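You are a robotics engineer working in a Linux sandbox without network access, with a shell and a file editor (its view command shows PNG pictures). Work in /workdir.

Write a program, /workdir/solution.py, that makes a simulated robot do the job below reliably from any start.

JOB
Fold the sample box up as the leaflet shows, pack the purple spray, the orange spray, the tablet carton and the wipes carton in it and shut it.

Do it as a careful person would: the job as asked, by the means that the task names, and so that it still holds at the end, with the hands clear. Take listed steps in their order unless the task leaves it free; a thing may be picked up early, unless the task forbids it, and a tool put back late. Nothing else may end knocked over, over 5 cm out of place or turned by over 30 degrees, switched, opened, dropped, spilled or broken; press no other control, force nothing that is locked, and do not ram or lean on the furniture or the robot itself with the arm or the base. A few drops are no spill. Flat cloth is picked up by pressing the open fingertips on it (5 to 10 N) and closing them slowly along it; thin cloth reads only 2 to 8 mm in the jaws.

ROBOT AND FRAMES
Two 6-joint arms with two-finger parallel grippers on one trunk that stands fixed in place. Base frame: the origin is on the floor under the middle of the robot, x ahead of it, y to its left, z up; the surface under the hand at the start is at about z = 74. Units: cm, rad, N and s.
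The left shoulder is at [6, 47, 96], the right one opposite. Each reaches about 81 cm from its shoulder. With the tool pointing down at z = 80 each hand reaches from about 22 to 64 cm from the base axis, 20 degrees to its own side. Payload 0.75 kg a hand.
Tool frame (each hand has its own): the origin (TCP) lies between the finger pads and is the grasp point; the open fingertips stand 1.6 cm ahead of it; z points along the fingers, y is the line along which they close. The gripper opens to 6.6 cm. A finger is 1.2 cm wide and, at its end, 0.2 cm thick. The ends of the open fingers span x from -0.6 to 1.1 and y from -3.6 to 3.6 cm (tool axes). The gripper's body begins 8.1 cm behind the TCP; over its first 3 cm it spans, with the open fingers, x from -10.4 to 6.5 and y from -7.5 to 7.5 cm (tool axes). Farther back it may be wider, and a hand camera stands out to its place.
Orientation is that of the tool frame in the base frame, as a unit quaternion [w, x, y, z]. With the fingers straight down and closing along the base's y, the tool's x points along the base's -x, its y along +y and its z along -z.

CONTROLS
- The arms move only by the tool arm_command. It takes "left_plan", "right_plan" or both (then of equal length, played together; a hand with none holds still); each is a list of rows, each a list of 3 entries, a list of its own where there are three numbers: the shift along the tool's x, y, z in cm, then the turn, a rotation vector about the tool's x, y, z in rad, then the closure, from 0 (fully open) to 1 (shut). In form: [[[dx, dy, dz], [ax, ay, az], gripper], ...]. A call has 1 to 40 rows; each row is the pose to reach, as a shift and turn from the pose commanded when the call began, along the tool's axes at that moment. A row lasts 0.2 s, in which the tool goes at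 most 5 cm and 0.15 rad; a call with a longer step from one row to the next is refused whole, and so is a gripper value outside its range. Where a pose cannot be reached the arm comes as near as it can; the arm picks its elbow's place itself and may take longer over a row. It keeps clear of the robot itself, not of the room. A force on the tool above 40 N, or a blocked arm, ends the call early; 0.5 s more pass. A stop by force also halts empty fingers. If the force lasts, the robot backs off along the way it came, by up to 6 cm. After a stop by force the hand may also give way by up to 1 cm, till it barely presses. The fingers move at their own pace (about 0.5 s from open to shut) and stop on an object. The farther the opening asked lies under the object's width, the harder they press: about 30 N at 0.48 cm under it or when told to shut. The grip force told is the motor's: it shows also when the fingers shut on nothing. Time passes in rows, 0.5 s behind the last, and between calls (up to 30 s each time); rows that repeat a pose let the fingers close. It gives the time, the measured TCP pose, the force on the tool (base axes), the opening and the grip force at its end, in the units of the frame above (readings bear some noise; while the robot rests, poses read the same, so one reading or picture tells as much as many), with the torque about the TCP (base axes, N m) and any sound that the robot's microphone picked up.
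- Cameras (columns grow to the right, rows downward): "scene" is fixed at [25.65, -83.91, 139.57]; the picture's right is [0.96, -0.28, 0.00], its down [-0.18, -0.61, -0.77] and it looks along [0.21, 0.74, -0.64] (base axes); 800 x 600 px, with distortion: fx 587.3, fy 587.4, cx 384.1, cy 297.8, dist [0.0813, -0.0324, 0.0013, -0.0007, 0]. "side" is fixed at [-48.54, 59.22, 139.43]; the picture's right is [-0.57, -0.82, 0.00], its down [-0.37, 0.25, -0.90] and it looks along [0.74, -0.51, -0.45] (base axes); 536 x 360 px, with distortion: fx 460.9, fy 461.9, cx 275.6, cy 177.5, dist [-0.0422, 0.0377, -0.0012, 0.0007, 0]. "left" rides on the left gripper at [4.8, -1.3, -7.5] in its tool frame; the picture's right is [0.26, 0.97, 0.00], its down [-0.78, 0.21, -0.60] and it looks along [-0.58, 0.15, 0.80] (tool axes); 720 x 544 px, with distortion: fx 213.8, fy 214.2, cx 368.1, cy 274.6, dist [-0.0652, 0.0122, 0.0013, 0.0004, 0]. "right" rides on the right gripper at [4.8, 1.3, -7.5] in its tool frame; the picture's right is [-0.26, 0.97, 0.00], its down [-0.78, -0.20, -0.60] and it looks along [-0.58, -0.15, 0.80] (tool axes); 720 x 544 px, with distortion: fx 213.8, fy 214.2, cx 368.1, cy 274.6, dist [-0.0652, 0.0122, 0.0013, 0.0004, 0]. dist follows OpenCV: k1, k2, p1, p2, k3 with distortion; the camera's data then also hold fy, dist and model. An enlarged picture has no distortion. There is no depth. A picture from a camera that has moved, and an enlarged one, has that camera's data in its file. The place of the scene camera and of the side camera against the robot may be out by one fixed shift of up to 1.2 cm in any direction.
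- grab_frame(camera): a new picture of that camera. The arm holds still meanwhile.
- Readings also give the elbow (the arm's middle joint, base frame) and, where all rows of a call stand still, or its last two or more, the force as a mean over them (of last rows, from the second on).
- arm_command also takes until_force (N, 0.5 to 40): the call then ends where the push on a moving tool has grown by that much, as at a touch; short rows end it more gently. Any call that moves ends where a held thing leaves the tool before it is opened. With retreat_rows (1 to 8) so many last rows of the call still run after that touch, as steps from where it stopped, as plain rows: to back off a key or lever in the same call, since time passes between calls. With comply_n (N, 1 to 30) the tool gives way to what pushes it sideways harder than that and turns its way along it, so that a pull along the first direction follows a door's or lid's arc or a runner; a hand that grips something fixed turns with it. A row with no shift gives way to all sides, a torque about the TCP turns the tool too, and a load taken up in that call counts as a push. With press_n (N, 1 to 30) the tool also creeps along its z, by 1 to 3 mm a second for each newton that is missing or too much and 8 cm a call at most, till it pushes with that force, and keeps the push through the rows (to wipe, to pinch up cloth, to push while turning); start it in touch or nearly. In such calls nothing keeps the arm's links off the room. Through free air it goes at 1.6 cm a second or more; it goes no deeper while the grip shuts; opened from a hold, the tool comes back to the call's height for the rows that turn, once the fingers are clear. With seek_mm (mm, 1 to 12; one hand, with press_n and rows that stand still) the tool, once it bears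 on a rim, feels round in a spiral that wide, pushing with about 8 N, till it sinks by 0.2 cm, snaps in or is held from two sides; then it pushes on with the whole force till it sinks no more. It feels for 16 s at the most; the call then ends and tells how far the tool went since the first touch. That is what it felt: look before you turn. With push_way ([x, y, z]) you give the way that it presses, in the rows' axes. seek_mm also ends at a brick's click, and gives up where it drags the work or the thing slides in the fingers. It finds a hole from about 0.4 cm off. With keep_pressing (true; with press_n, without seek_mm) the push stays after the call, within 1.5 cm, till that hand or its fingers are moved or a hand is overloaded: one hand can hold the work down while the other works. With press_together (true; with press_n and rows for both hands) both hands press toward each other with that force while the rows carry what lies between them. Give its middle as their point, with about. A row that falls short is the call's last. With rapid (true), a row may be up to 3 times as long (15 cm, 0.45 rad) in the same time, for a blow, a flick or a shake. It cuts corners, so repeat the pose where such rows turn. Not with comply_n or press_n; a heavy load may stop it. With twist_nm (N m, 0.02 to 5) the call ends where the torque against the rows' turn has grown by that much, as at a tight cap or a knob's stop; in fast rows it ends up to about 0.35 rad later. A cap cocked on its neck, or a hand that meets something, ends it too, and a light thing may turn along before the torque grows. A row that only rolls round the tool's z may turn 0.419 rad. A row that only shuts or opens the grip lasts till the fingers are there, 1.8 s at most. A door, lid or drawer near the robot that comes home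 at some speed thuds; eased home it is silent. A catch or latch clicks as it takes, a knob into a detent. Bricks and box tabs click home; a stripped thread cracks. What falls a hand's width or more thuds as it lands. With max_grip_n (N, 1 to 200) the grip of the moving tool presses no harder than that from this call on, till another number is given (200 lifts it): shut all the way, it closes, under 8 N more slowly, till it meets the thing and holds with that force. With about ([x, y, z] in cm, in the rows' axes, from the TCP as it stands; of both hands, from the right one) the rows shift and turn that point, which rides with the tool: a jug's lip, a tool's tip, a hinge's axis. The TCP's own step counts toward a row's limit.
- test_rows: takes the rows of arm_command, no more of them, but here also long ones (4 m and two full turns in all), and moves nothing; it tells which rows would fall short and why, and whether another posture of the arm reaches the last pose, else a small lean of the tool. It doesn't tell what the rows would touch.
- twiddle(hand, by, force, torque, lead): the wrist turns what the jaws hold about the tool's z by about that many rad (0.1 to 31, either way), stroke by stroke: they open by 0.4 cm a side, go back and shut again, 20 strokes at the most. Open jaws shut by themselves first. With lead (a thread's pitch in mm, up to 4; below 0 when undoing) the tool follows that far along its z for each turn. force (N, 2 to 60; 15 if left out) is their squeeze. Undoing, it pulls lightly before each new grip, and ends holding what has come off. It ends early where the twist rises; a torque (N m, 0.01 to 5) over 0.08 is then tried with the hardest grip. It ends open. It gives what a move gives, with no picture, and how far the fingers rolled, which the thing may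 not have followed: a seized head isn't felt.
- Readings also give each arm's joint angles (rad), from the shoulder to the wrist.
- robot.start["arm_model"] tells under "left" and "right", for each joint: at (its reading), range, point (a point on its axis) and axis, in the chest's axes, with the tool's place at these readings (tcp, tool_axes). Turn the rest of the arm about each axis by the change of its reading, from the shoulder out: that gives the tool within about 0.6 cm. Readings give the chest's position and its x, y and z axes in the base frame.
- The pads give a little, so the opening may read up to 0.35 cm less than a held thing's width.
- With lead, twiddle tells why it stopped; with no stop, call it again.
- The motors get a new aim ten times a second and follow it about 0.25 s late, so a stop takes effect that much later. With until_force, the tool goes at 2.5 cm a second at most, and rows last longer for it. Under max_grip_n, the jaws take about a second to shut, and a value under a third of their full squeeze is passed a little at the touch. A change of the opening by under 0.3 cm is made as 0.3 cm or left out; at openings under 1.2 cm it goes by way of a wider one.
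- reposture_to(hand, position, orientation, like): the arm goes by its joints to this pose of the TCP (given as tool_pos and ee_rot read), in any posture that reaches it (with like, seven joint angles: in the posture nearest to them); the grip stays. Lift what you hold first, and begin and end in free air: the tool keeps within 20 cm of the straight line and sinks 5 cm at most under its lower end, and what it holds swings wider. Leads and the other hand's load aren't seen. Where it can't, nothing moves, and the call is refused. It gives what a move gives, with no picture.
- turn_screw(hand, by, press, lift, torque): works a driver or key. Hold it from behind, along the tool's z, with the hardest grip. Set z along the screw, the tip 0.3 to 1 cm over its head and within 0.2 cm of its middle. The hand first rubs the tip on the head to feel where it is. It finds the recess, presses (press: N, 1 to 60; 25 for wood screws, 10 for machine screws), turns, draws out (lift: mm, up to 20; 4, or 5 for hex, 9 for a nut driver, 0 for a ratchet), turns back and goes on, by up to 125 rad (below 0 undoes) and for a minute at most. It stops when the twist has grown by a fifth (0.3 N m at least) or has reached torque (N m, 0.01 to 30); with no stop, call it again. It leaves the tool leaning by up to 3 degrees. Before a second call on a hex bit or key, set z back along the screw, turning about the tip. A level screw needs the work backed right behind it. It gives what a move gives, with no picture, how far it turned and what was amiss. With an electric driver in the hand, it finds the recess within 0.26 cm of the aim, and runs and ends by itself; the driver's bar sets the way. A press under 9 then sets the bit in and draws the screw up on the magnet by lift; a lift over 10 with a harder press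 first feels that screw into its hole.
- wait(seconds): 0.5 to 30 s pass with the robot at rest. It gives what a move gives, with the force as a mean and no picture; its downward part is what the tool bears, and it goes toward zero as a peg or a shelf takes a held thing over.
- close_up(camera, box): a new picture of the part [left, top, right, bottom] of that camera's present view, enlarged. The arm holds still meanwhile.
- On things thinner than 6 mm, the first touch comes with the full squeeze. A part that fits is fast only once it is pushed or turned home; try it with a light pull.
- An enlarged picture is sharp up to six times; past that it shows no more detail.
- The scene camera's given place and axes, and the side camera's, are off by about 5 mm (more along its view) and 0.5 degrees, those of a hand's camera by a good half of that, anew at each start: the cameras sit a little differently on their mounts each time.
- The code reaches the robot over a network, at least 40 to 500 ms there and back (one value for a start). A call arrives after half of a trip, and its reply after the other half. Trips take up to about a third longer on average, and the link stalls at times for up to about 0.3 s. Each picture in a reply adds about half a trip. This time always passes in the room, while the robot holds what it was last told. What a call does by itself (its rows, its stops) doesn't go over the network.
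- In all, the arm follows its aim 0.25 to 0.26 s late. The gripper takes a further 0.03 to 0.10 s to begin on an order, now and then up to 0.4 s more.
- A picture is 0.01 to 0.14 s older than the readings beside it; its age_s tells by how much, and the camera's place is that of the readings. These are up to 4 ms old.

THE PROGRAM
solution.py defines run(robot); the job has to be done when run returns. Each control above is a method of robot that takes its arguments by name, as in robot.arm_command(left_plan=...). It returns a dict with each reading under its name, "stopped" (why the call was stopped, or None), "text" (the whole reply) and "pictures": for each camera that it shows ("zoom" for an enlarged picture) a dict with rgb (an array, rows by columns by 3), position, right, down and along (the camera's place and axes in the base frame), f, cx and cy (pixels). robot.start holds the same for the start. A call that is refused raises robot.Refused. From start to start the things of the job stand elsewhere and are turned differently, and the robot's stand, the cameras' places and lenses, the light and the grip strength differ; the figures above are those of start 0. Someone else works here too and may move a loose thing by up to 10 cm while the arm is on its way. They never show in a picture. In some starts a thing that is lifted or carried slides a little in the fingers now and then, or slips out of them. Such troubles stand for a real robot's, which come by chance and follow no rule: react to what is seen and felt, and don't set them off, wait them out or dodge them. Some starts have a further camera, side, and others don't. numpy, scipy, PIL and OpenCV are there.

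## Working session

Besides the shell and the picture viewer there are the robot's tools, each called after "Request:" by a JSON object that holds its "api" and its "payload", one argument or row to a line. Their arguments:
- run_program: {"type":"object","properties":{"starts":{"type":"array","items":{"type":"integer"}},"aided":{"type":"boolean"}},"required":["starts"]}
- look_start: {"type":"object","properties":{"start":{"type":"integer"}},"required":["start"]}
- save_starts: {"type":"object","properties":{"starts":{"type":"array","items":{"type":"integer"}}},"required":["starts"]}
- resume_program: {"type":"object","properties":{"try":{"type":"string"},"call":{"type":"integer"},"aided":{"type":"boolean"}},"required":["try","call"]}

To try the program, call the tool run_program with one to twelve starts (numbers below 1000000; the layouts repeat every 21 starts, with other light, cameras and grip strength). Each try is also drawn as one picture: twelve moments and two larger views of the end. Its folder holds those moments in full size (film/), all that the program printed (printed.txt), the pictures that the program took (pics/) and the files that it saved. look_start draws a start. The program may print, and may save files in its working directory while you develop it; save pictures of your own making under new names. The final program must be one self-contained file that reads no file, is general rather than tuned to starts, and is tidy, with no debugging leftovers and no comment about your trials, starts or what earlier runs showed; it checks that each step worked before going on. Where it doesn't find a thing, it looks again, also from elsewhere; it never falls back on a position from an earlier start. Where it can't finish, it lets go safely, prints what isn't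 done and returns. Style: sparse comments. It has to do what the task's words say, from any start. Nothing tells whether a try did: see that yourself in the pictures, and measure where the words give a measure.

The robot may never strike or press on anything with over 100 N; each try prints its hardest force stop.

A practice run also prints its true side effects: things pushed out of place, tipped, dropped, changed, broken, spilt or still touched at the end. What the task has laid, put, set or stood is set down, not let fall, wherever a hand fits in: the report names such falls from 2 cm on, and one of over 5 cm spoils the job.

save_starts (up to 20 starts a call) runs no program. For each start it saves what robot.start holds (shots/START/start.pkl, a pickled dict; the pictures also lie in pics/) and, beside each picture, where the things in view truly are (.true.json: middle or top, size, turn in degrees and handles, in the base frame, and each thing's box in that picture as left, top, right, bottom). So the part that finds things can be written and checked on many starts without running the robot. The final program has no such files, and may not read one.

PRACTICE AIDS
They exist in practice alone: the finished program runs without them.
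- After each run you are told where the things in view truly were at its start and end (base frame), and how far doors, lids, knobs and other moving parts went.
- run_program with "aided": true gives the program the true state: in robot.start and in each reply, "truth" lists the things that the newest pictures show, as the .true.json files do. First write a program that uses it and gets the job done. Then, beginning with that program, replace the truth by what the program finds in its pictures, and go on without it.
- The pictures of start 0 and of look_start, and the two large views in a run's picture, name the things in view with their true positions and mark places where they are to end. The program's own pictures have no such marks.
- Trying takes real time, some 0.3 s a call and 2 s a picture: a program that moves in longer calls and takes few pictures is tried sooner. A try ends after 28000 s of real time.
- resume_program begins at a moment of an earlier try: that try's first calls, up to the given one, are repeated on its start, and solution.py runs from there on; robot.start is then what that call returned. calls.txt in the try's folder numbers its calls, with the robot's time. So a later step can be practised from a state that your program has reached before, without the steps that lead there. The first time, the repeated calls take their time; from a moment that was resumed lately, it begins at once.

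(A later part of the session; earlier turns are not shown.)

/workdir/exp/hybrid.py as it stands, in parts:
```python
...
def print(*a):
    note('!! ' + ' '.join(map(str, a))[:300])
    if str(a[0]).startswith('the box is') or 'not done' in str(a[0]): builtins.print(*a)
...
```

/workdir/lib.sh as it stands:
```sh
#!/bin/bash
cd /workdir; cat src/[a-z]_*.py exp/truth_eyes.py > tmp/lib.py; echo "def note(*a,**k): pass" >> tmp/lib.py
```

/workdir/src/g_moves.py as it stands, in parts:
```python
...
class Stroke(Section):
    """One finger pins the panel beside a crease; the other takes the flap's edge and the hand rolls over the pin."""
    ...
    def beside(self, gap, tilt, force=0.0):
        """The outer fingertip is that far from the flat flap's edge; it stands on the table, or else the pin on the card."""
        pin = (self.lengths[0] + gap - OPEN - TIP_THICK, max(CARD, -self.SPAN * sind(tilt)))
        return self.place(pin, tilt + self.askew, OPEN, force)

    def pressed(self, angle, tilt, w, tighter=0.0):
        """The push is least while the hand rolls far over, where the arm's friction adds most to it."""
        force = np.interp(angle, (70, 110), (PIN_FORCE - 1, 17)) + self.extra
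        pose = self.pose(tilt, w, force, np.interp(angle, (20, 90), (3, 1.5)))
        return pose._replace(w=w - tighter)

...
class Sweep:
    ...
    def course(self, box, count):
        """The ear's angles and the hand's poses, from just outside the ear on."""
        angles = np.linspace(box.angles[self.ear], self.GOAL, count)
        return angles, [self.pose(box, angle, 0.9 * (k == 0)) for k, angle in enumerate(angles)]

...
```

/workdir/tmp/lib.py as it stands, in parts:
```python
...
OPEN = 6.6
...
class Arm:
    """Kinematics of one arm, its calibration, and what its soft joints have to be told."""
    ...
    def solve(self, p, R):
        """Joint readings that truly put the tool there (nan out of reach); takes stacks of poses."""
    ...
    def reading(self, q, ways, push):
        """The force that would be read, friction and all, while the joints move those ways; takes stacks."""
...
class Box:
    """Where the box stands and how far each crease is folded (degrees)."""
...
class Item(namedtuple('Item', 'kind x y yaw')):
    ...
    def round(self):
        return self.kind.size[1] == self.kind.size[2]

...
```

```bash
cd /workdir; grep "!!" /tmp/mk/5/log.txt /tmp/mk/7/log.txt | cut -c1-200
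```

```text
/tmp/mk/5/log.txt: 127  228 !! the left arm cannot reach [56.  4. 77.]
/tmp/mk/5/log.txt: 134  237 !! the left arm cannot reach [56.  4. 77.]
/tmp/mk/5/log.txt: 141  245 !! the left arm cannot reach [56.  4. 77.]
/tmp/mk/5/log.txt: 267  411 !! the right arm cannot reach [ 62. -20.  78.]
/tmp/mk/5/log.txt: 270  414 !! the right arm cannot reach [ 62. -20.  78.]
/tmp/mk/5/log.txt: 273  418 !! the right arm cannot reach [ 61. -20.  79.]
/tmp/mk/5/log.txt: 424  607 !! experiment over; not done: folding it, packing it, shutting it
/tmp/mk/7/log.txt: 120  209 !! the right arm cannot reach [ 54. -11.  76.]
/tmp/mk/7/log.txt: 121  211 !! the right arm cannot reach [ 54. -12.  75.]
/tmp/mk/7/log.txt: 128  219 !! the right arm cannot reach [ 54. -11.  76.]
/tmp/mk/7/log.txt: 129  221 !! the right arm cannot reach [ 54. -12.  75.]
/tmp/mk/7/log.txt: 136  229 !! the right arm cannot reach [ 54. -11.  76.]
/tmp/mk/7/log.txt: 137  231 !! the right arm cannot reach [ 54. -11.  75.]
/tmp/mk/7/log.txt: 402  560 !! experiment over; not done: folding it, packing it, shutting it
```

Request:
{"api": "run_program", "payload": {
  "starts": [26,28,34,37],
  "aided": true
}}

```text
start 26: the program ran to its end; ended at 703 s after 554 calls; force stops 1, the hardest at 40 N; side effects: none; picture: runs/096_start26/film.png
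truly, at the start (base frame, cm): sample box middle [46.2, -2.8, 74.1], turned -158.0 degrees; purple spray middle [41.0, 25.5, 76.1], turned -8.0 degrees; sample box inside top [46.3, -3.0, 74.3], turned -158.0 degrees; orange spray middle [47.3, 24.6, 76.1], turned -8.0 degrees; tablet carton middle [70.6, 25.1, 75.1], turned -24.0 degrees; wipes carton middle [60.8, 16.8, 75.0], turned -103.0 degrees; sample box right side middle [35.0, -7.4, 74.1], turned to 0.0 degrees (shut 90.0, open 0.0); sample box right front ear middle [31.0, 2.5, 74.1], turned to -0.0 degrees (shut 90.0, open 0.0); sample box front wall middle [42.2, 6.9, 74.1], turned to -0.0 degrees (shut 90.0, open 0.0); sample box right back ear middle [39.1, -17.1, 74.1], turned to 0.0 degrees (shut 90.0, open 0.0); sample box wall top middle [41.2, 9.5, 74.1], turned to -0.0 degrees (shut 90.0, open 0.0); sample box inner wall middle [40.1, 12.0, 74.1], turned to 0.0 degrees (shut 90.0, open 0.0); sample box back wall middle [50.2, -12.6, 74.1], turned to -0.0 degrees (shut 90.0, open 0.0); bottle rest middle [44.1, 25.0, 74.6], turned -8.0 degrees; sample box left side middle [57.4, 1.7, 74.1], turned to 0.0 degrees (shut 90.0, open 0.0); sample box right lid wing middle [43.9, -26.4, 74.1], turned to 0.0 degrees (shut 90.0, open 0.0)
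truly, at the end (base frame, cm): sample box middle [34.7, -8.1, 74.2], turned -147.0 degrees; purple spray middle [41.0, 25.5, 76.1], turned -8.0 degrees; sample box inside top [34.8, -8.2, 74.3], turned -147.0 degrees; orange spray middle [47.3, 24.6, 76.1], turned -8.0 degrees; tablet carton middle [70.6, 25.1, 75.1], turned -24.0 degrees; wipes carton middle [60.8, 16.8, 75.0], turned -103.0 degrees; sample box right lid wing middle [36.7, -31.7, 74.2], turned to 0.2 degrees (shut 90.0, open 0.0); sample box right back ear middle [30.2, -23.4, 74.2], turned to 0.2 degrees (shut 90.0, open 0.0); bottle rest middle [44.1, 25.0, 74.6], turned -8.0 degrees; sample box right side middle [24.5, -14.6, 74.2], turned to 0.1 degrees (shut 90.0, open 0.0); sample box lid middle [45.8, -25.4, 74.2], turned to -0.1 degrees (shut 90.0, open 0.0); sample box back wall middle [40.4, -17.0, 74.2], turned to 0.1 degrees (shut 90.0, open 0.0); sample box lid flap middle [51.0, -33.5, 74.3], turned to 4.5 degrees (shut 90.0, open 0.0); sample box inner wall middle [26.0, 5.4, 74.2], turned to -0.0 degrees (shut 90.0, open 0.0); sample box right front ear middle [18.7, -5.6, 74.2], turned to -0.0 degrees (shut 90.0, open 0.0); sample box left front ear middle [39.0, 7.5, 74.2], turned to -0.0 degrees (shut 90.0, open 0.0)
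truly, parts that move: sample box right side turns from 90 (shut) to 0 (open) degrees: 0 at the start, 0 to 14.5 on the way, 0.1 at the end; sample box right front ear turns from 90 (shut) to 0 (open) degrees: -0 at the start, -0 to -0 on the way, -0 at the end; sample box front wall turns from 90 (shut) to 0 (open) degrees: -0 at the start, -0 to -0 on the way, 0 at the end; sample box right back ear turns from 90 (shut) to 0 (open) degrees: 0 at the start, 0 to 0.3 on the way, 0.2 at the end; sample box wall top turns from 90 (shut) to 0 (open) degrees: -0 at the start, -0 to -0 on the way, -0 at the end; sample box inner wall turns from 90 (shut) to 0 (open) degrees: 0 at the start, 0 to 0 on the way, -0 at the end; sample box back wall turns from 90 (shut) to 0 (open) degrees: -0 at the start, -0.1 to 0.1 on the way, 0.1 at the end; sample box left side turns from 90 (shut) to 0 (open) degrees: 0 at the start, 0 to 15.6 on the way, 1.2 at the end
experiment over; not done: folding it, packing it, shutting it

start 28: the program ran to its end; ended at 743 s after 539 calls; force stops 4, the hardest at 40 N; side effects: none; picture: runs/096_start28/film.png
truly, at the start (base frame, cm): sample box middle [42.3, -9.8, 74.1], turned -173.0 degrees; purple spray middle [33.7, 25.1, 76.1], turned -65.0 degrees; sample box inside top [42.3, -9.9, 74.3], turned -173.0 degrees; orange spray middle [36.3, 19.2, 76.1], turned -65.0 degrees; tablet carton middle [48.7, 27.0, 75.1], turned -71.0 degrees; wipes carton middle [53.9, 17.4, 75.0], turned -116.0 degrees; sample box right front ear middle [29.1, -0.5, 74.1], turned to -0.0 degrees (shut 90.0, open 0.0); sample box right side middle [30.3, -11.2, 74.1], turned to 0.0 degrees (shut 90.0, open 0.0); bottle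 rest middle [34.9, 22.1, 74.6], turned -65.0 degrees; sample box front wall middle [41.1, 0.7, 74.1], turned to -0.0 degrees (shut 90.0, open 0.0); sample box wall top middle [40.8, 3.5, 74.1], turned to -0.0 degrees (shut 90.0, open 0.0); sample box right back ear middle [31.6, -21.6, 74.1], turned to 0.0 degrees (shut 90.0, open 0.0); sample box inner wall middle [40.5, 6.1, 74.1], turned to 0.0 degrees (shut 90.0, open 0.0); sample box back wall middle [43.5, -20.3, 74.1], turned to -0.0 degrees (shut 90.0, open 0.0); sample box left front ear middle [53.0, 2.3, 74.1], turned to -0.0 degrees (shut 90.0, open 0.0); sample box left side middle [54.3, -8.4, 74.1], turned to 0.0 degrees (shut 90.0, open 0.0)
truly, at the end (base frame, cm): sample box middle [41.9, -6.4, 74.2], turned -176.0 degrees; purple spray middle [33.7, 25.1, 76.1], turned -65.0 degrees; sample box inside top [41.9, -6.6, 74.3], turned -176.0 degrees; orange spray middle [36.3, 19.2, 76.1], turned -65.0 degrees; tablet carton middle [48.7, 27.0, 75.1], turned -71.0 degrees; wipes carton middle [53.9, 17.4, 75.0], turned -116.0 degrees; sample box right lid wing middle [32.4, -28.1, 74.2], turned to 0.1 degrees (shut 90.0, open 0.0); bottle rest middle [34.9, 22.1, 74.6], turned -65.0 degrees; sample box lid flap middle [44.1, -36.6, 74.3], turned to 5.0 degrees (shut 90.0, open 0.0); sample box right back ear middle [30.7, -17.8, 74.2], turned to 0.1 degrees (shut 90.0, open 0.0); sample box lid middle [43.4, -27.0, 74.2], turned to -0.1 degrees (shut 90.0, open 0.0); sample box back wall middle [42.7, -17.0, 74.2], turned to 0.1 degrees (shut 90.0, open 0.0); sample box right side middle [29.9, -7.3, 74.2], turned to 0.5 degrees (shut 90.0, open 0.0); sample box left lid wing middle [54.5, -26.5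, 74.3], turned to 4.5 degrees (shut 90.0, open 0.0); sample box inner wall middle [40.7, 9.6, 74.2], turned to -0.0 degrees (shut 90.0, open 0.0); folded teal t-shirt middle [47.7, -62.0, 76.9], turned -89.0 degrees
truly, parts that move: sample box right front ear turns from 90 (shut) to 0 (open) degrees: -0 at the start, -0 to -0 on the way, 0 at the end; sample box right side turns from 90 (shut) to 0 (open) degrees: 0 at the start, 0 to 14 on the way, 0.5 at the end; sample box front wall turns from 90 (shut) to 0 (open) degrees: -0 at the start, -0 to 0.1 on the way, 0 at the end; sample box wall top turns from 90 (shut) to 0 (open) degrees: -0 at the start, -0 to -0 on the way, -0 at the end; sample box right back ear turns from 90 (shut) to 0 (open) degrees: 0 at the start, 0 to 0.1 on the way, 0.1 at the end; sample box inner wall turns from 90 (shut) to 0 (open) degrees: 0 at the start, 0 to 0 on the way, -0 at the end; sample box back wall turns from 90 (shut) to 0 (open) degrees: -0 at the start, -0.1 to 0.1 on the way, 0.1 at the end; sample box left front ear turns from 90 (shut) to 0 (open) degrees: -0 at the start, -0 to -0 on the way, 0 at the end
experiment over; not done: folding it, packing it, shutting it

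start 34: the program ran to its end; ended at 609 s after 466 calls; force stops 2, the hardest at 40 N; side effects: none; picture: runs/096_start34/film.png
truly, at the start (base frame, cm): sample box middle [43.4, -9.1, 74.1], turned 153.0 degrees; purple spray middle [37.7, 17.5, 76.1], turned 176.0 degrees; sample box inside top [43.4, -9.2, 74.3], turned 153.0 degrees; orange spray middle [31.3, 18.0, 76.1], turned 176.0 degrees; tablet carton middle [47.1, 15.8, 75.1], turned -169.0 degrees; wipes carton middle [61.3, 20.8, 75.0], turned -108.0 degrees; bottle rest middle [34.5, 17.8, 74.6], turned 176.0 degrees; sample box right side middle [32.6, -3.7, 74.1], turned to 0.0 degrees (shut 90.0, open 0.0); sample box right back ear middle [28.0, -13.1, 74.1], turned to 0.0 degrees (shut 90.0, open 0.0); sample box right front ear middle [37.5, 5.9, 74.1], turned to -0.0 degrees (shut 90.0, open 0.0); sample box back wall middle [38.7, -18.6, 74.1], turned to -0.0 degrees (shut 90.0, open 0.0); sample box right lid wing middle [24.2, -22.9, 74.1], turned to 0.0 degrees (shut 90.0, open 0.0); sample box inner wall middle [50.6, 5.2, 74.1], turned to 0.0 degrees (shut 90.0, open 0.0); sample box wall top middle [49.4, 2.8, 74.1], turned to -0.0 degrees (shut 90.0, open 0.0); sample box front wall middle [48.2, 0.4, 74.1], turned to -0.0 degrees (shut 90.0, open 0.0); sample box lid middle [34.2, -27.5, 74.1], turned to 0.0 degrees (shut 90.0, open 0.0)
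truly, at the end (base frame, cm): sample box middle [46.5, -7.4, 74.2], turned 157.0 degrees; purple spray middle [37.7, 17.5, 76.1], turned 176.0 degrees; sample box inside top [46.5, -7.6, 74.3], turned 157.0 degrees; orange spray middle [31.3, 18.0, 76.1], turned 176.0 degrees; tablet carton middle [47.1, 15.8, 75.1], turned -169.0 degrees; wipes carton middle [61.3, 20.8, 75.0], turned -108.0 degrees; sample box lid flap middle [34.7, -35.2, 74.2], turned to 0.1 degrees (shut 90.0, open 0.0); sample box right lid wing middle [28.2, -22.4, 74.2], turned to 1.9 degrees (shut 90.0, open 0.0); sample box lid middle [38.5, -26.4, 74.1], turned to 0.0 degrees (shut 90.0, open 0.0); bottle rest middle [34.5, 17.8, 74.6], turned 176.0 degrees; sample box left lid wing middle [48.5, -31.0, 74.3], turned to 4.1 degrees (shut 90.0, open 0.0); sample box right back ear middle [31.3, -12.4, 74.2], turned to 0.0 degrees (shut 90.0, open 0.0); sample box back wall middle [42.4, -17.1, 74.2], turned to -0.0 degrees (shut 90.0, open 0.0); sample box left back ear middle [53.5, -21.8, 74.3], turned to 0.0 degrees (shut 90.0, open 0.0); sample box right front ear middle [39.6, 7.2, 74.2], turned to 0.0 degrees (shut 90.0, open 0.0); sample box right side middle [35.4, -2.7, 74.2], turned to 0.0 degrees (shut 90.0, open 0.0)
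truly, parts that move: sample box right side turns from 90 (shut) to 0 (open) degrees: 0 at the start, 0 to 14.6 on the way, 0 at the end; sample box right back ear turns from 90 (shut) to 0 (open) degrees: 0 at the start, 0 to 0.1 on the way, 0 at the end; sample box right front ear turns from 90 (shut) to 0 (open) degrees: -0 at the start, -0 to 0.1 on the way, 0 at the end; sample box back wall turns from 90 (shut) to 0 (open) degrees: -0 at the start, -0.1 to -0 on the way, -0 at the end; sample box right lid wing turns from 90 (shut) to 0 (open) degrees: 0 at the start, 0 to 17.2 on the way, 1.9 at the end; sample box inner wall turns from 90 (shut) to 0 (open) degrees: 0 at the start, 0 to 0 on the way, -0 at the end; sample box wall top turns from 90 (shut) to 0 (open) degrees: -0 at the start, -0 to -0 on the way, -0 at the end; sample box front wall turns from 90 (shut) to 0 (open) degrees: -0 at the start, -0 to 0.1 on the way, 0.1 at the end
experiment over; not done: folding it, packing it, shutting it

start 37: the program ran to its end; ended at 699 s after 526 calls; force stops 2, the hardest at 40 N; side effects: none; picture: runs/096_start37/film.png
truly, at the start (base frame, cm): sample box middle [41.3, -4.1, 74.2], turned 176.0 degrees; purple spray middle [40.2, 25.5, 76.1], turned -78.0 degrees; sample box inside top [41.3, -4.3, 74.3], turned 176.0 degrees; orange spray middle [41.4, 19.3, 76.1], turned -78.0 degrees; tablet carton middle [54.9, 23.1, 75.1], turned -90.0 degrees; wipes carton middle [62.2, 25.3, 75.0], turned 104.0 degrees; sample box right side middle [29.2, -3.4, 74.2], turned to -0.0 degrees (shut 90.0, open 0.0); bottle rest middle [40.8, 22.4, 74.6], turned -78.0 degrees; sample box right back ear middle [28.6, -13.9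, 74.2], turned to 0.0 degrees (shut 90.0, open 0.0); sample box right front ear middle [29.9, 7.3, 74.1], turned to -0.0 degrees (shut 90.0, open 0.0); sample box inner wall middle [42.3, 11.9, 74.1], turned to 0.0 degrees (shut 90.0, open 0.0); sample box back wall middle [40.6, -14.7, 74.1], turned to -0.0 degrees (shut 90.0, open 0.0); sample box front wall middle [41.9, 6.4, 74.1], turned to -0.0 degrees (shut 90.0, open 0.0); sample box wall top middle [42.1, 9.2, 74.1], turned to 0.0 degrees (shut 90.0, open 0.0); sample box right lid wing middle [29.0, -24.3, 74.1], turned to 0.0 degrees (shut 90.0, open 0.0); sample box lid middle [40.0, -24.7, 74.1], turned to 0.0 degrees (shut 90.0, open 0.0)
truly, at the end (base frame, cm): sample box middle [43.8, -6.3, 74.2], turned 180.0 degrees; purple spray middle [40.2, 25.5, 76.1], turned -78.0 degrees; sample box inside top [43.8, -6.5, 74.3], turned 180.0 degrees; orange spray middle [41.4, 19.3, 76.1], turned -78.0 degrees; tablet carton middle [54.9, 23.1, 75.1], turned -90.0 degrees; wipes carton middle [62.2, 25.3, 75.0], turned 104.0 degrees; sample box right lid wing middle [32.6, -27.2, 74.2], turned to 0.3 degrees (shut 90.0, open 0.0); sample box lid flap middle [43.6, -36.6, 74.2], turned to 0.1 degrees (shut 90.0, open 0.0); bottle rest middle [40.8, 22.4, 74.6], turned -79.0 degrees; sample box lid middle [43.7, -27.0, 74.1], turned to 0.0 degrees (shut 90.0, open 0.0); sample box right back ear middle [31.7, -16.8, 74.2], turned to 0.1 degrees (shut 90.0, open 0.0); sample box back wall middle [43.8, -16.9, 74.2], turned to -0.0 degrees (shut 90.0, open 0.0); sample box left lid wing middle [54.7, -27.4, 74.3], turned to 4.7 degrees (shut 90.0, open 0.0); sample box right side middle [31.8, -6.3, 74.2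], turned to 0.0 degrees (shut 90.0, open 0.0); sample box inner wall middle [44.0, 9.7, 74.2], turned to -0.0 degrees (shut 90.0, open 0.0); sample box right front ear middle [31.9, 4.5, 74.2], turned to 0.0 degrees (shut 90.0, open 0.0)
truly, parts that move: sample box right side turns from 90 (shut) to 0 (open) degrees: -0 at the start, -0 to 14.7 on the way, 0 at the end; sample box right back ear turns from 90 (shut) to 0 (open) degrees: 0 at the start, 0 to 0.1 on the way, 0.1 at the end; sample box right front ear turns from 90 (shut) to 0 (open) degrees: -0 at the start, -0 to -0 on the way, 0 at the end; sample box inner wall turns from 90 (shut) to 0 (open) degrees: 0 at the start, 0 to 0 on the way, -0 at the end; sample box back wall turns from 90 (shut) to 0 (open) degrees: -0 at the start, -0.1 to -0 on the way, -0 at the end; sample box front wall turns from 90 (shut) to 0 (open) degrees: -0 at the start, -0 to 0.1 on the way, 0 at the end; sample box wall top turns from 90 (shut) to 0 (open) degrees: 0 at the start, 0 to 0 on the way, -0 at the end; sample box right lid wing turns from 90 (shut) to 0 (open) degrees: 0 at the start, 0 to 13.7 on the way, 0.3 at the end
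experiment over; not done: folding it, packing it, shutting it
```

```bash
cd /workdir; for s in 26 28 34 37; do echo == $s; grep -h -E " T |!!" runs/096_start$s/log.txt | cut -c11-150; done
```

```text
== 26
T side+ left -12 1 L -0.8 G 7 ex 1 askew -0.24 nudge -0.02 enc -1.43 slide 0.00 -0.05 op 5.13 0N a0 0 a 0 0
T side+ left -12 1 L -1.5 G 10 ex 1 askew -0.65 nudge 0.01 enc -1.67 slide -0.14 -0.05 op 6.47 9N a0 0 a 16 0
T side+ left -12 1 L -2.2 G 13 ex 1 askew -0.41 nudge 0.00 enc -2.06 slide 0.00 -0.09 op 6.29 12N a0 0 a 15 1
T side+ left -12 1 L -2.9 G 13 ex 1 askew 0.00 nudge -0.02 enc -2.48 slide -0.04 -0.05 op 6.32 12N a0 1 a 15 2
T side- right -12 -1 L -2.9 G 10 ex -1 askew -2.50 nudge -0.07 enc -3.06 slide -0.86 0.05 op 5.86 9N a0 0 a 14 0
T side- right -12 -1 L -0.8 G 10 ex -1 askew -2.28 nudge -0.10 enc -0.89 slide -1.08 0.00 op 5.39 9N a0 0 a 14 0
T side- right -12 -1 L -2.2 G 13 ex -1 askew -2.50 nudge -0.10 enc -2.28 slide -1.08 0.14 op 5.28 12N a0 0 a 14 0
T side- right -12 -1 L -1.5 G 13 ex -1 askew -2.41 nudge -0.15 enc -1.89 slide -1.08 0.14 op 5.39 12N a0 0 a 14 0
T wing+ right -24 -1 L -0.8 G 7 ex -2 askew 0.92 nudge -0.26 enc -1.45 slide -0.08 0.14 op 4.93 3N a0 0 a 1 1
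T wing+ right -24 -1 L -1.5 G 7 ex -2 askew -0.49 nudge -0.20 enc -1.84 slide -0.14 0.22 op 5.39 3N a0 -0 a 0 0
T wing+ right -24 -1 L -2.9 G 10 ex -2 askew -0.29 nudge -0.19 enc -2.84 slide -0.08 -1.16 op 4.35 9N a0 0 a 10 0
T wing+ right -24 -1 L -2.2 G 7 ex 3 askew 0.19 nudge -0.23 enc -2.65 slide -0.08 0.00 op 5.16 3N a0 0 a 0 0
T wing- right 0 -1 L -2.2 G 7 ex -1 askew 0.45 nudge -0.10 enc -1.99 slide -0.58 0.22 op 4.58 1N a0 0 a 0 0
T wing- right 0 -1 L -0.8 G 10 ex -1 askew 0.41 nudge -0.13 enc -0.76 slide -0.64 0.41 op 3.77 1N a0 0 a 0 0
!! stopped in row 8 (right hand): the force on the tool passed its limit at 40 N, of 10
T wing- right 0 -1 L -1.5 G 7 ex -1 askew 0.43 nudge -0.06 enc -1.33 slide -0.50 0.08 op 4.96 1N a0 0 a 0 0
T flap right 0 -1 L -1.5 G 10 ex 6 askew -0.13 nudge -0.20 enc -1.66 slide -0.14 0.00 op 6.47 9N a0 0 a 16 1
T flap right 0 -1 L -2.2 G 7 ex 6 askew -0.03 nudge -0.17 enc -2.42 slide -0.06 0.00 op 6.47 5N a0 1 a 17 3
T flap right 0 -1 L -0.8 G 13 ex 6 askew -0.22 nudge -0.15 enc -0.86 slide 0.00 0.00 op 6.29 12N a0 2 a 18 4
T flap right 0 -1 L -2.9 G 7 ex 6 askew 0.31 nudge -0.16 enc -2.93 slide 0.00 0.00 op 6.47 6N a0 3 a 18 5
!! experiment over; not done: folding it, packing it, shutting it
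== 28
T side+ right 0 1 L -2.2 G 10 ex 3 askew -0.69 nudge -0.07 enc -2.16 slide -0.41 0.00 op 6.31 10N a0 0 a 15 0
T side+ right 0 1 L -1.5 G 7 ex 4 askew -0.03 nudge -0.10 enc -1.63 slide -0.41 0.00 op 6.47 6N a0 0 a 17 4
T side+ right 0 1 L -0.8 G 10 ex 4 askew -0.60 nudge -0.05 enc -0.98 slide -0.41 -0.10 op 6.45 10N a0 2 a 20 4
T side+ right 0 1 L -2.9 G 10 ex 4 askew 0.12 nudge -0.06 enc -2.90 slide -0.41 -0.10 op 6.24 9N a0 4 a 19 5
!! stopped in row 9 (right hand): the force on the tool passed its limit at 40 N, of 10
!! stopped in row 8 (right hand): the force on the tool passed its limit at 40 N, of 10
T side- right 0 -1 L -2.2 G 10 ex -0 askew 0.12 nudge -0.02 enc -2.11 slide -0.61 -0.10 op 5.75 8N a0 0 a 14 0
T side- right 0 -1 L -1.5 G 7 ex -0 askew 0.71 nudge -0.10 enc -1.67 slide -0.71 0.21 op 4.63 0N a0 0 a 0 0
T wing+ right -12 -1 L -2.9 G 7 ex 3 askew 0.41 nudge -0.18 enc -2.93 slide -0.09 -0.10 op 6.38 8N a0 0 a 15 2
T wing+ right -12 -1 L -2.2 G 7 ex 4 askew -0.37 nudge -0.15 enc -2.16 slide -0.28 0.00 op 6.33 8N a0 0 a 15 2
T wing+ right -12 -1 L -0.8 G 13 ex 5 askew 0.61 nudge -0.16 enc -0.79 slide -0.29 0.00 op 6.44 10N a0 1 a 19 4
T wing+ right -12 -1 L -1.5 G 13 ex 5 askew 0.43 nudge -0.21 enc -1.56 slide -0.19 0.00 op 6.42 11N a0 3 a 21 6
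!! stopped in row 7 (right hand): the force on the tool passed its limit at 40 N, of 10
T wing- right 0 1 L -2.9 G 7 ex -1 askew 0.44 nudge -0.05 enc -2.60 slide -0.50 0.00 op 5.84 4N a0 0 a 14 0
!! stopped in row 8 (right hand): the force on the tool passed its limit at 40 N, of 10
T wing- right 0 1 L -0.8 G 10 ex -1 askew 0.57 nudge -0.09 enc -0.74 slide -0.71 0.30 op 4.13 1N a0 0 a 0 0
T flap right 0 -1 L -0.8 G 10 ex 1 askew 0.24 nudge -0.09 enc -1.08 slide -0.20 0.00 op 6.44 8N a0 0 a 18 5
T flap right 0 -1 L -2.9 G 7 ex 1 askew 0.21 nudge -0.15 enc -2.56 slide -0.30 -0.10 op 5.94 5N a0 4 a 19 5
T flap right 0 -1 L -2.2 G 7 ex 1 askew 0.53 nudge -0.14 enc -2.08 slide -0.30 0.00 op 5.94 5N a0 5 a 19 6
T flap right 0 -1 L -1.5 G 10 ex 0 askew -0.18 nudge -0.10 enc -1.55 slide -0.31 0.00 op 6.01 8N a0 5 a 20 6
!! experiment over; not done: folding it, packing it, shutting it
== 34
T side+ right 12 -1 L -0.8 G 7 ex 5 askew 0.88 nudge -0.09 enc -1.31 slide -0.09 0.09 op 4.82 0N a0 0 a 1 1
T side+ right 12 -1 L -2.2 G 7 ex 5 askew 0.10 nudge -0.07 enc -2.28 slide -0.09 0.00 op 6.45 6N a0 1 a 16 2
T side+ right 12 -1 L -1.5 G 7 ex 5 askew 0.14 nudge -0.05 enc -2.01 slide -0.09 -0.13 op 6.45 5N a0 1 a 17 5
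T side+ right 12 -1 L -2.9 G 13 ex 4 askew 0.67 nudge -0.08 enc -2.83 slide 0.00 -0.09 op 6.29 12N a0 3 a 18 4
T side- right -12 1 L -0.8 G 10 ex 0 askew -0.35 nudge -0.08 enc -0.80 slide 0.00 0.00 op 5.01 0N a0 0 a 0 0
T side- right -12 1 L -1.5 G 7 ex 0 askew -0.76 nudge -0.03 enc -1.59 slide -0.09 -0.22 op 5.99 7N a0 0 a 15 0
T side- right -12 1 L -2.2 G 7 ex 0 askew -0.66 nudge 0.02 enc -2.01 slide -0.09 -0.05 op 5.98 6N a0 0 a 14 0
T side- right -12 1 L -2.9 G 13 ex 0 askew -0.71 nudge -0.03 enc -2.43 slide 0.00 -0.32 op 5.53 12N a0 0 a 13 0
T wing+ right 0 -1 L -1.5 G 13 ex 6 askew -0.13 nudge -0.08 enc -1.83 slide -0.13 0.00 op 6.4 11N a0 0 a 16 1
T wing+ right 0 -1 L -2.2 G 10 ex 6 askew 0.72 nudge -0.16 enc -2.41 slide -0.04 0.00 op 6.45 8N a0 1 a 18 3
T wing+ right 0 -1 L -2.9 G 13 ex 6 askew 0.18 nudge -0.10 enc -2.66 slide -0.09 0.09 op 6.43 11N a0 3 a 18 5
T wing+ right 0 -1 L -0.8 G 13 ex 6 askew 0.02 nudge -0.10 enc -0.96 slide -0.09 0.00 op 6.43 11N a0 3 a 21 5
T wing- right 12 1 L -2.9 G 13 ex 0 askew -2.50 nudge -0.14 enc -3.31 slide -0.63 0.00 op 5.7 12N a0 0 a 15 0
T wing- right 12 1 L -1.5 G 13 ex 0 askew -2.37 nudge -0.17 enc -1.57 slide -0.28 -0.13 op 6.17 13N a0 0 a 12 0
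T wing- right 12 1 L -2.2 G 7 ex 0 askew 0.29 nudge -0.15 enc -2.44 slide -0.13 0.00 op 6.22 0N a0 0 a 0 0
T wing- right 12 1 L -0.8 G 7 ex 0 askew 0.54 nudge -0.19 enc -0.92 slide -0.22 0.00 op 6.44 6N a0 0 a 17 2
T flap right 0 -1 L -0.8 G 10 ex -1 askew -0.53 nudge -0.10 enc -0.85 slide -0.72 0.36 op 3.98 1N a0 0 a 0 0
T flap right 0 -1 L -1.5 G 13 ex -0 askew -0.00 nudge -0.11 enc -1.46 slide -0.59 0.45 op 3.77 0N a0 0 a 0 0
!! stopped in row 10 (right hand): the force on the tool passed its limit at 40 N, of 10
!! stopped in row 7 (right hand): the force on the tool passed its limit at 40 N, of 10
!! experiment over; not done: folding it, packing it, shutting it
== 37
T side+ right 0 -1 L -0.8 G 10 ex 2 askew -0.20 nudge -0.03 enc -1.12 slide -0.40 0.00 op 6.46 9N a0 0 a 17 3
T side+ right 0 -1 L -2.2 G 10 ex 2 askew -0.25 nudge -0.04 enc -2.30 slide -0.40 -0.10 op 6.29 10N a0 2 a 18 4
T side+ right 0 -1 L -1.5 G 7 ex 3 askew -0.07 nudge -0.07 enc -1.82 slide -0.50 0.00 op 6.45 5N a0 3 a 20 7
T side+ right 0 -1 L -2.9 G 10 ex 3 askew -0.21 nudge -0.07 enc -2.71 slide -0.40 -0.20 op 5.9 9N a0 5 a 19 6
T side- right 0 -1 L -0.8 G 7 ex 0 askew -2.50 nudge -0.02 enc -0.91 slide -0.90 0.00 op 5.79 6N a0 0 a 14 0
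T side- right 0 -1 L -1.5 G 13 ex -0 askew -2.50 nudge -0.04 enc -1.52 slide -0.90 0.00 op 5.76 13N a0 0 a 14 0
T side- right 0 -1 L -2.2 G 13 ex -0 askew -2.50 nudge -0.05 enc -2.35 slide -0.90 0.00 op 5.84 12N a0 0 a 15 0
T side- right 0 -1 L -2.9 G 13 ex -0 askew -2.50 nudge -0.07 enc -3.14 slide -0.99 0.10 op 5.8 12N a0 0 a 14 0
T wing+ right -12 -1 L -0.8 G 10 ex 5 askew -0.07 nudge -0.13 enc -1.19 slide -0.20 0.00 op 6.45 9N a0 0 a 17 2
T wing+ right -12 -1 L -1.5 G 10 ex 5 askew 0.24 nudge -0.15 enc -1.88 slide -0.10 -0.10 op 6.45 9N a0 1 a 18 3
T wing+ right -12 -1 L -2.2 G 13 ex 5 askew 0.07 nudge -0.18 enc -2.28 slide -0.10 0.00 op 6.32 12N a0 3 a 18 4
T wing+ right -12 -1 L -2.9 G 7 ex 6 askew 0.71 nudge -0.17 enc -2.78 slide -0.11 0.00 op 6.44 4N a0 4 a 19 6
T wing- right 0 1 L -2.2 G 13 ex -1 askew -2.50 nudge -0.07 enc -2.10 slide -0.58 0.10 op 5.73 12N a0 0 a 14 0
T wing- right 0 1 L -1.5 G 7 ex -1 askew -2.48 nudge -0.11 enc -1.28 slide -0.59 0.20 op 4.39 1N a0 0 a 0 0
!! stopped in row 6 (right hand): the force on the tool passed its limit at 40 N, of 10
!! stopped in row 9 (right hand): the force on the tool passed its limit at 40 N, of 10
T flap right 0 -1 L -0.8 G 10 ex 0 askew 0.04 nudge -0.10 enc -0.81 slide -0.30 0.20 op 4.03 1N a0 0 a 0 0
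T flap right 0 -1 L -2.9 G 10 ex 0 askew -0.06 nudge -0.14 enc -2.48 slide 0.00 -0.30 op 5.76 8N a0 0 a 14 0
T flap right 0 -1 L -2.2 G 7 ex 0 askew 0.22 nudge -0.10 enc -2.15 slide -0.30 0.00 op 5.92 9N a0 0 a 14 0
T flap right 0 -1 L -1.5 G 10 ex 0 askew -0.13 nudge -0.10 enc -1.38 slide -0.40 0.20 op 3.85 1N a0 0 a 0 0
!! experiment over; not done: folding it, packing it, shutting it
```

```bash
cd /workdir; ls runs/096_start28; grep -n "!! stopped" runs/096_start28/log.txt; sed -n 1,3p runs/096_start28/calls.txt | cut -c1-300; grep -n -B6 -A1 "passed its limit" runs/096_start28/calls.txt | cut -c1-260 | head -40
```

```text
calls.txt
dump.pkl
film
film.png
log.txt
pics
printed.txt
solution.py
55: 272  351 !! stopped in row 9 (right hand): the force on the tool passed its limit at 40 N, of 10
58: 283  363 !! stopped in row 8 (right hand): the force on the tool passed its limit at 40 N, of 10
79: 410  548 !! stopped in row 7 (right hand): the force on the tool passed its limit at 40 N, of 10
85: 435  582 !! stopped in row 8 (right hand): the force on the tool passed its limit at 40 N, of 10
1 0.6 s grab_frame
2 1.8 s reposture_to
3 2.0 s test_rows
```

```bash
cd /workdir; sed -n 46,62p runs/096_start28/log.txt | cut -c1-170; cat tmp/d.py | head -40; ./lib.sh
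cat > tmp/fl.py <<'EOF'
from tmp.d import *
import tmp.lib as L
arm = Arm('right')
for (bx,by,yaw),name,along,lean,side in (((42,-9.9,7),'side-',0,0,-1),((44,-7,-4),'wing-',0,0,1),((42,-9.9,7),'side+',0,0,1)):
    box = Box(bx,by,yaw); s = Stroke(box,[name],60,along,lean,side)
    def show(label, poses):
        poses = box.poses(poses)
        q = arm.solve(np.array([a.p for a in poses]), np.array([a.R for a in poses]))
        d = np.diff(q,axis=0)
        print(name,label, arm.reading(q[1:], np.clip(d/0.002,-1,1), np.array([a.push for a in poses[1:]])).round(0), (d[:,:3]*1000).round(0).tolist())
    show('slide',[s.beside(g,-4.5,3) for g in (1.1,0.55,0)]+[s.pressed(0,-2.8,OPEN)])
    show('course',[s.pressed(*k) for k in s.course[:6]])
EOF
PYTHONPATH=$PYTHONPATH:. python3 tmp/fl.py
```

```text
 205  276    miss right -0.06
 207  279    miss right 0.01
 215  295 T side+ right 0 1 L -2.9 G 10 ex 4 askew 0.12 nudge -0.06 enc -2.90 slide -0.41 -0.10 op 6.24 9N a0 4 a 19 5
 232  314    miss right -0.05
 239  320  drag right to (37.6,-9.9,12) | (37.1,-9.6,9) side+=5 side-=0
 250  329    miss right -0.05
 257  334  drag right to (39.1,-9.3,9) | (38.8,-9.2,8) side+=5 side-=0
 268  346    miss right -0.07
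 270  348    miss right -0.33
 272  351 !! stopped in row 9 (right hand): the force on the tool passed its limit at 40 N, of 10
 279  358    miss right 0.00
 281  361    miss right -0.07
 283  363 !! stopped in row 8 (right hand): the force on the tool passed its limit at 40 N, of 10
 290  370    miss right -0.02
 292  373    miss right 0.01
 300  388 T side- right 0 -1 L -2.2 G 10 ex -0 askew 0.12 nudge -0.02 enc -2.11 slide -0.61 -0.10 op 5.75 8N a0 0 a 14 0
 304  392    miss right -0.10
from tmp.lib import *
import pickle,sys,json,os,glob,re
from PIL import Image
np.set_printoptions(precision=2,suppress=True,linewidth=160)
def load(d):
    out=[]
    with open(d+'/dump.pkl','rb') as f:
        while True:
            try: out.append(pickle.load(f))
            except EOFError: return out
def picture(path):
    p=json.load(open(path.replace('.png','.json'))); p['rgb']=np.array(Image.open(path).convert('RGB')); return p
import functools as _f
@_f.cache
def picmap(d):
    calls=[int(l.split()[0]) for l in open(d+'/calls.txt') if re.search('grab_frame|close_up',l)]
    pics=sorted((p for p in glob.glob(d+'/pics/*.png') if not os.path.basename(p).startswith('000_')),key=lambda p:int(os.path.basename(p).split('_')[0]))
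    assert len(pics)>=len(calls),(len(pics),len(calls))
    return dict(zip(calls[::-1],pics[::-1]))
def lens(d,camera):
    p=json.load(open(f'{d}/pics/000_{camera}.json'))
    if 'dist' not in p: p=pickle.load(open(f"shots/{int(d.split('start')[1])%21}/start.pkl",'rb'))['pictures'][camera]
    return {k:p[k] for k in ('dist','fy') if k in p}
def view_of(d,r):
    path=picmap(d)[r['call']] if r['call'] else f"{d}/pics/000_{r['camera']}.png"
    p=picture(path)
    if 'zoom' not in path:
        assert r['camera'] in path,(path,r['camera'],r['call'])
        p.update(lens(d,r['camera']))
    v=View(p,r['white'],r['R'],r['t'],r['parts']); v.slack=r['slack']; v.path=path
    return v
side- slide [19. 19. 33.] [[-10.0, 8.0, -16.0], [-10.0, 8.0, -16.0], [-10.0, 10.0, -16.0]]
side- course [33. 33. 33. 34. 34.] [[-17.0, 12.0, -32.0], [-17.0, 14.0, -33.0], [-17.0, 16.0, -35.0], [-16.0, 18.0, -36.0], [-16.0, 19.0, -38.0]]
wing- slide [18. 18. 34.] [[-12.0, 7.0, -16.0], [-12.0, 8.0, -16.0], [-11.0, 11.0, -16.0]]
wing- course [34. 34. 33. 33. 33.] [[-16.0, 8.0, -25.0], [-16.0, 9.0, -26.0], [-15.0, 11.0, -27.0], [-15.0, 12.0, -27.0], [-14.0, 14.0, -28.0]]
side+ slide [nan nan nan] [[4.0, nan, nan], [5.0, nan, nan], [4.0, nan, nan]]
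side+ course [nan 64. 50. 44. 39.] [[9.0, nan, nan], [9.0, -99.0, 196.0], [9.0, -64.0, 127.0], [10.0, -51.0, 102.0], [10.0, -43.0, 88.0]]
```

```bash
cd /workdir; grep -n -A14 "def peel" runs/095_start26/solution.py; grep -n -A12 "def press(" runs/095_start26/solution.py; python3 tmp/strokes.py flat 095 | cut -c1-170 | head -40
```

```text
1823:    def peel(self, hand, stroke):
1824-        """The outer fingertip slides along the table into the flat flap's edge; the hand rolls once the grip has built up."""
1825-        self.come_down(hand, stroke.beside(0.7))
1826-        self.feel(hand, [stroke.beside(0.7)])
1827-        stroke.foot = stroke.foot - stroke.out * 0.4
1828-        self.plan.go(hand, [shifted(stroke.beside(gap), UP * 0.05) for gap in (1.1, 0)]
1829-                     + [stroke.beside(0), stroke.pressed(0, stroke.LEVEL, OPEN)], step=0.4)
1830-        grip = min(50 / stroke.lengths[0], 0.62 * (PIN_FORCE - 1 + stroke.extra)) + (0, 2, -1.5)[len(self.plan.failed) % 3]
1831-        self.plan.go(hand, [stroke.pressed(*key)._replace(w=stroke.lengths[0] - 0.2) for key in stroke.course[:1] * 9 + stroke.course],
1832-                     max_grip_n=grip)
1833-
1834-    def roll_on(self, hand, stroke):
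1835-        """The outer finger comes under the raised flap; the grip is light till the flap stands steeply between the fingers."""
1836-        near = stroke.pose(stroke.LEVEL, stroke.course[0][2] + 0.2)
1837-        self.press(hand, near, PIN_FORCE + stroke.extra, stroke.pose(stroke.LEVEL, OPEN))
1723:    def press(self, hand, pose, force, wide=None):
1724-        """Press on the card under a pose; the hand may come down more widely open."""
1725-        self.come_down(hand, wide or pose, 0.5 if wide else 0.8)
1726-        self.feel(hand, [shifted(pose, UP * 0.3)] * 2 * bool(wide) + [pose])
1727-        self.plan.go(hand, [pose._replace(push=-UP * force)], step=0.5)
1728-
1729-    def hold_down(self, choice, force=HOLD_FORCE):
1730-        self.press(other(choice.hand), choice.hold.poses[0], force)
1731-
1732-    def let_up(self, hand):
1733-        pose = self.body.arm[hand].want
1734-        self.body.arm[hand].trail = []
1735-        self.body.move({hand: [shifted(pose, UP * 0.6), lifted(pose, TABLE + self.plan.clear_height())]}, 3.0)
095:21 119 r side+ 5.5,0,-1 k30 m-0.01 0>p43 5.79(5.99) 8N ->42/16  (42.6,-14.4,-16)
095:21 264 r side- -5.5,0,-1 k33 m-0.11 0>p43 4.61(6.00) 0N ->1/1  (40.7,-13.8,-15)
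095:21 289 r side- -5.5,0,1 k33 m-0.04 1>p42 5.02(6.01) 0N ->17/17  (41.4,-14.1,-15)
095:24 136 r side+ 3,0,-1 k29 m-0.04 0>p43 4.68(5.99) 0N ->0/0  (37.0,-15.8,9)
095:24 162 r side+ 0,0,1 k30 m-0.11 0>p42 4.77(6.02) 0N ->13/13  (36.5,-16.0,10)
095:24 364 r side- -5.5,0,-1 k33 m 0>p45  ->/0 a move would fall short: right (38.2,-13.1,0)
095:24 402 r side- -3,0,1 k33 m0.02 0>p45 4.68(6.04) 0N ->0/0  (40.5,-16.4,-36)
095:24 426 r side- 0,-12,1 k33 m0.06 0>p43 4.56(5.98) 0N ->0/0  (40.8,-16.7,-36)
095:24 449 r side- -5.5,12,1 k33 m-0.02 0>p43 4.59(5.98) 0N ->3/3  (41.2,-16.9,-36)
095:24 472 r side- -3,0,1 k33 m-0.01 3>p46 5.24(6.00) 4N ->40/19  (42.2,-17.8,-36)
095:24 1017 r wing+ -2,-12,-1 k26 m-0.19 0>p52 3.91(5.81) 0N ->13/13  (40.2,-12.8,-1)
095:24 1127 r wing- 2,0,1 k33 m0.02 0>p54 4.62(5.65) 0N ->22/22  (47.1,-9.8,-24)
095:24 1225 r flap -3,0,1 k33 m-0.10 0>p50 5.61(5.75) 5N ->51/22  (47.9,-8.7,-20)
095:26 148 l side+ -5.5,-12,1 k31 m0.03 0>p43 4.35(6.00) 0N ->0/0  (38.5,-5.0,29)
095:26 172 l side+ -3,-24,1 k28 m-0.01 0>p43 4.29(6.01) 0N ->0/0  (38.2,-5.0,30)
095:26 219 l side+ -5.5,0,1 k38 m-0.07 0>p43 4.44(5.99) 0N ->0/0  (35.2,-5.4,33)
095:26 242 l side+ -5.5,-12,1 k35 m-0.03 0>p43 4.52(6.00) 0N ->0/0  (34.9,-5.6,34)
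095:26 290 l side+ -3,-24,1 k35 m-0.03 0>p43 4.67(6.00) 0N ->0/0  (38.1,-5.5,35)
095:26 313 l side+ -5.5,-12,1 k36 m-0.02 0>p43 4.41(6.00) 0N ->0/0  (37.8,-5.5,35)
095:26 336 l side+ 3,-34,1 k37 m-0.00 0>p43 4.41(6.00) 0N ->0/0  (37.3,-5.7,36)
095:26 384 l side+ -3,-24,1 k33 m-0.02 0>p43 4.35(5.99) 0N ->0/0  (40.8,-5.2,36)
095:26 407 l side+ -5.5,-12,1 k37 m-0.05 0>p42 4.52(6.01) 0N ->0/0  (40.3,-5.4,37)
095:26 430 l side+ 0,-34,1 k35 m0.03 0>p43 4.41(6.00) 0N ->0/0  (40.2,-5.6,38)
095:26 480 l side+ -5.5,-24,1 k34 m-0.01 0>p43 4.38(6.00) 0N ->0/0  (41.1,-5.2,38)
095:26 503 l side+ 0,-34,1 k36 m0.00 0>p42 4.41(6.01) 0N ->0/0  (40.8,-5.3,39)
095:26 527 l side+ -5.5,-24,1 k34 m-0.04 0>p43 4.58(5.99) 0N ->0/0  (40.7,-5.3,39)
095:26 594 l side+ -5.5,-24,-1 k35 m-0.07 0>p43 4.38(6.00) 0N ->3/3  (34.8,-9.3,45)
095:28 137 r side+ 5.5,0,1 k31 m-0.07 0>p43 4.51(5.99) 0N ->0/0  (33.4,-10.0,10)
095:28 162 r side+ 5.5,0,-1 k29 m-0.15 0>p42 4.45(6.01) 0N ->0/0  (31.4,-10.8,11)
095:28 185 r side+ 5.5,-12,-1 k29 m-0.17 0>p42 6.06(6.02) 7N ->44/18  (30.9,-10.9,11)
095:28 404 r side- -5.5,0,1 k33 m-0.03 0>p43 5.77(5.99) 7N ->41/17  (40.6,-14.4,-36)
095:28 917 r wing+ 0,-12,-1 k25 m-0.15 0>p52 3.67(5.68) 0N ->5/5  (37.4,-11.2,-1)
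095:28 940 r wing+ 0,-12,-1 k30 m-0.11 5>p67 4.93(4.82) 4N ->65/30  (37.3,-11.2,-2)
095:28 1026 r wing- 0,0,1 k33 m-0.10 0>p52 3.8(5.69) 0N ->0/0  (45.9,-5.2,-23)
095:28 1053 r wing- 0,0,-1 k33 m-0.05 0>p54 4.17(5.65) 0N ->20/20  (46.1,-5.4,-23)
095:28 1153 r flap -3,0,1 k33 m-0.10 0>p50 3.74(5.74) 0N ->3/3  (46.3,-5.0,-21)
095:28 1179 r flap 0,0,-1 k33 m-0.08 3>p54 5.42(5.78) 7N ->52/23  (46.7,-3.8,-21)
095:30 121 r side+ 5.5,0,-1 k31 m-0.08 0>p43 4.64(5.99) 0N ->5/5  (37.9,-9.0,-4)
095:30 144 r side+ 5.5,0,-1 k31 m-0.09 5>p47 5.67(5.98) 7N ->48/22  (37.0,-9.1,-4)
095:30 281 r side- -5.5,0,1 k33 m-0.04 0>p43 5.97(5.98) 8N ->43/18  (39.3,-9.4,-35)
```

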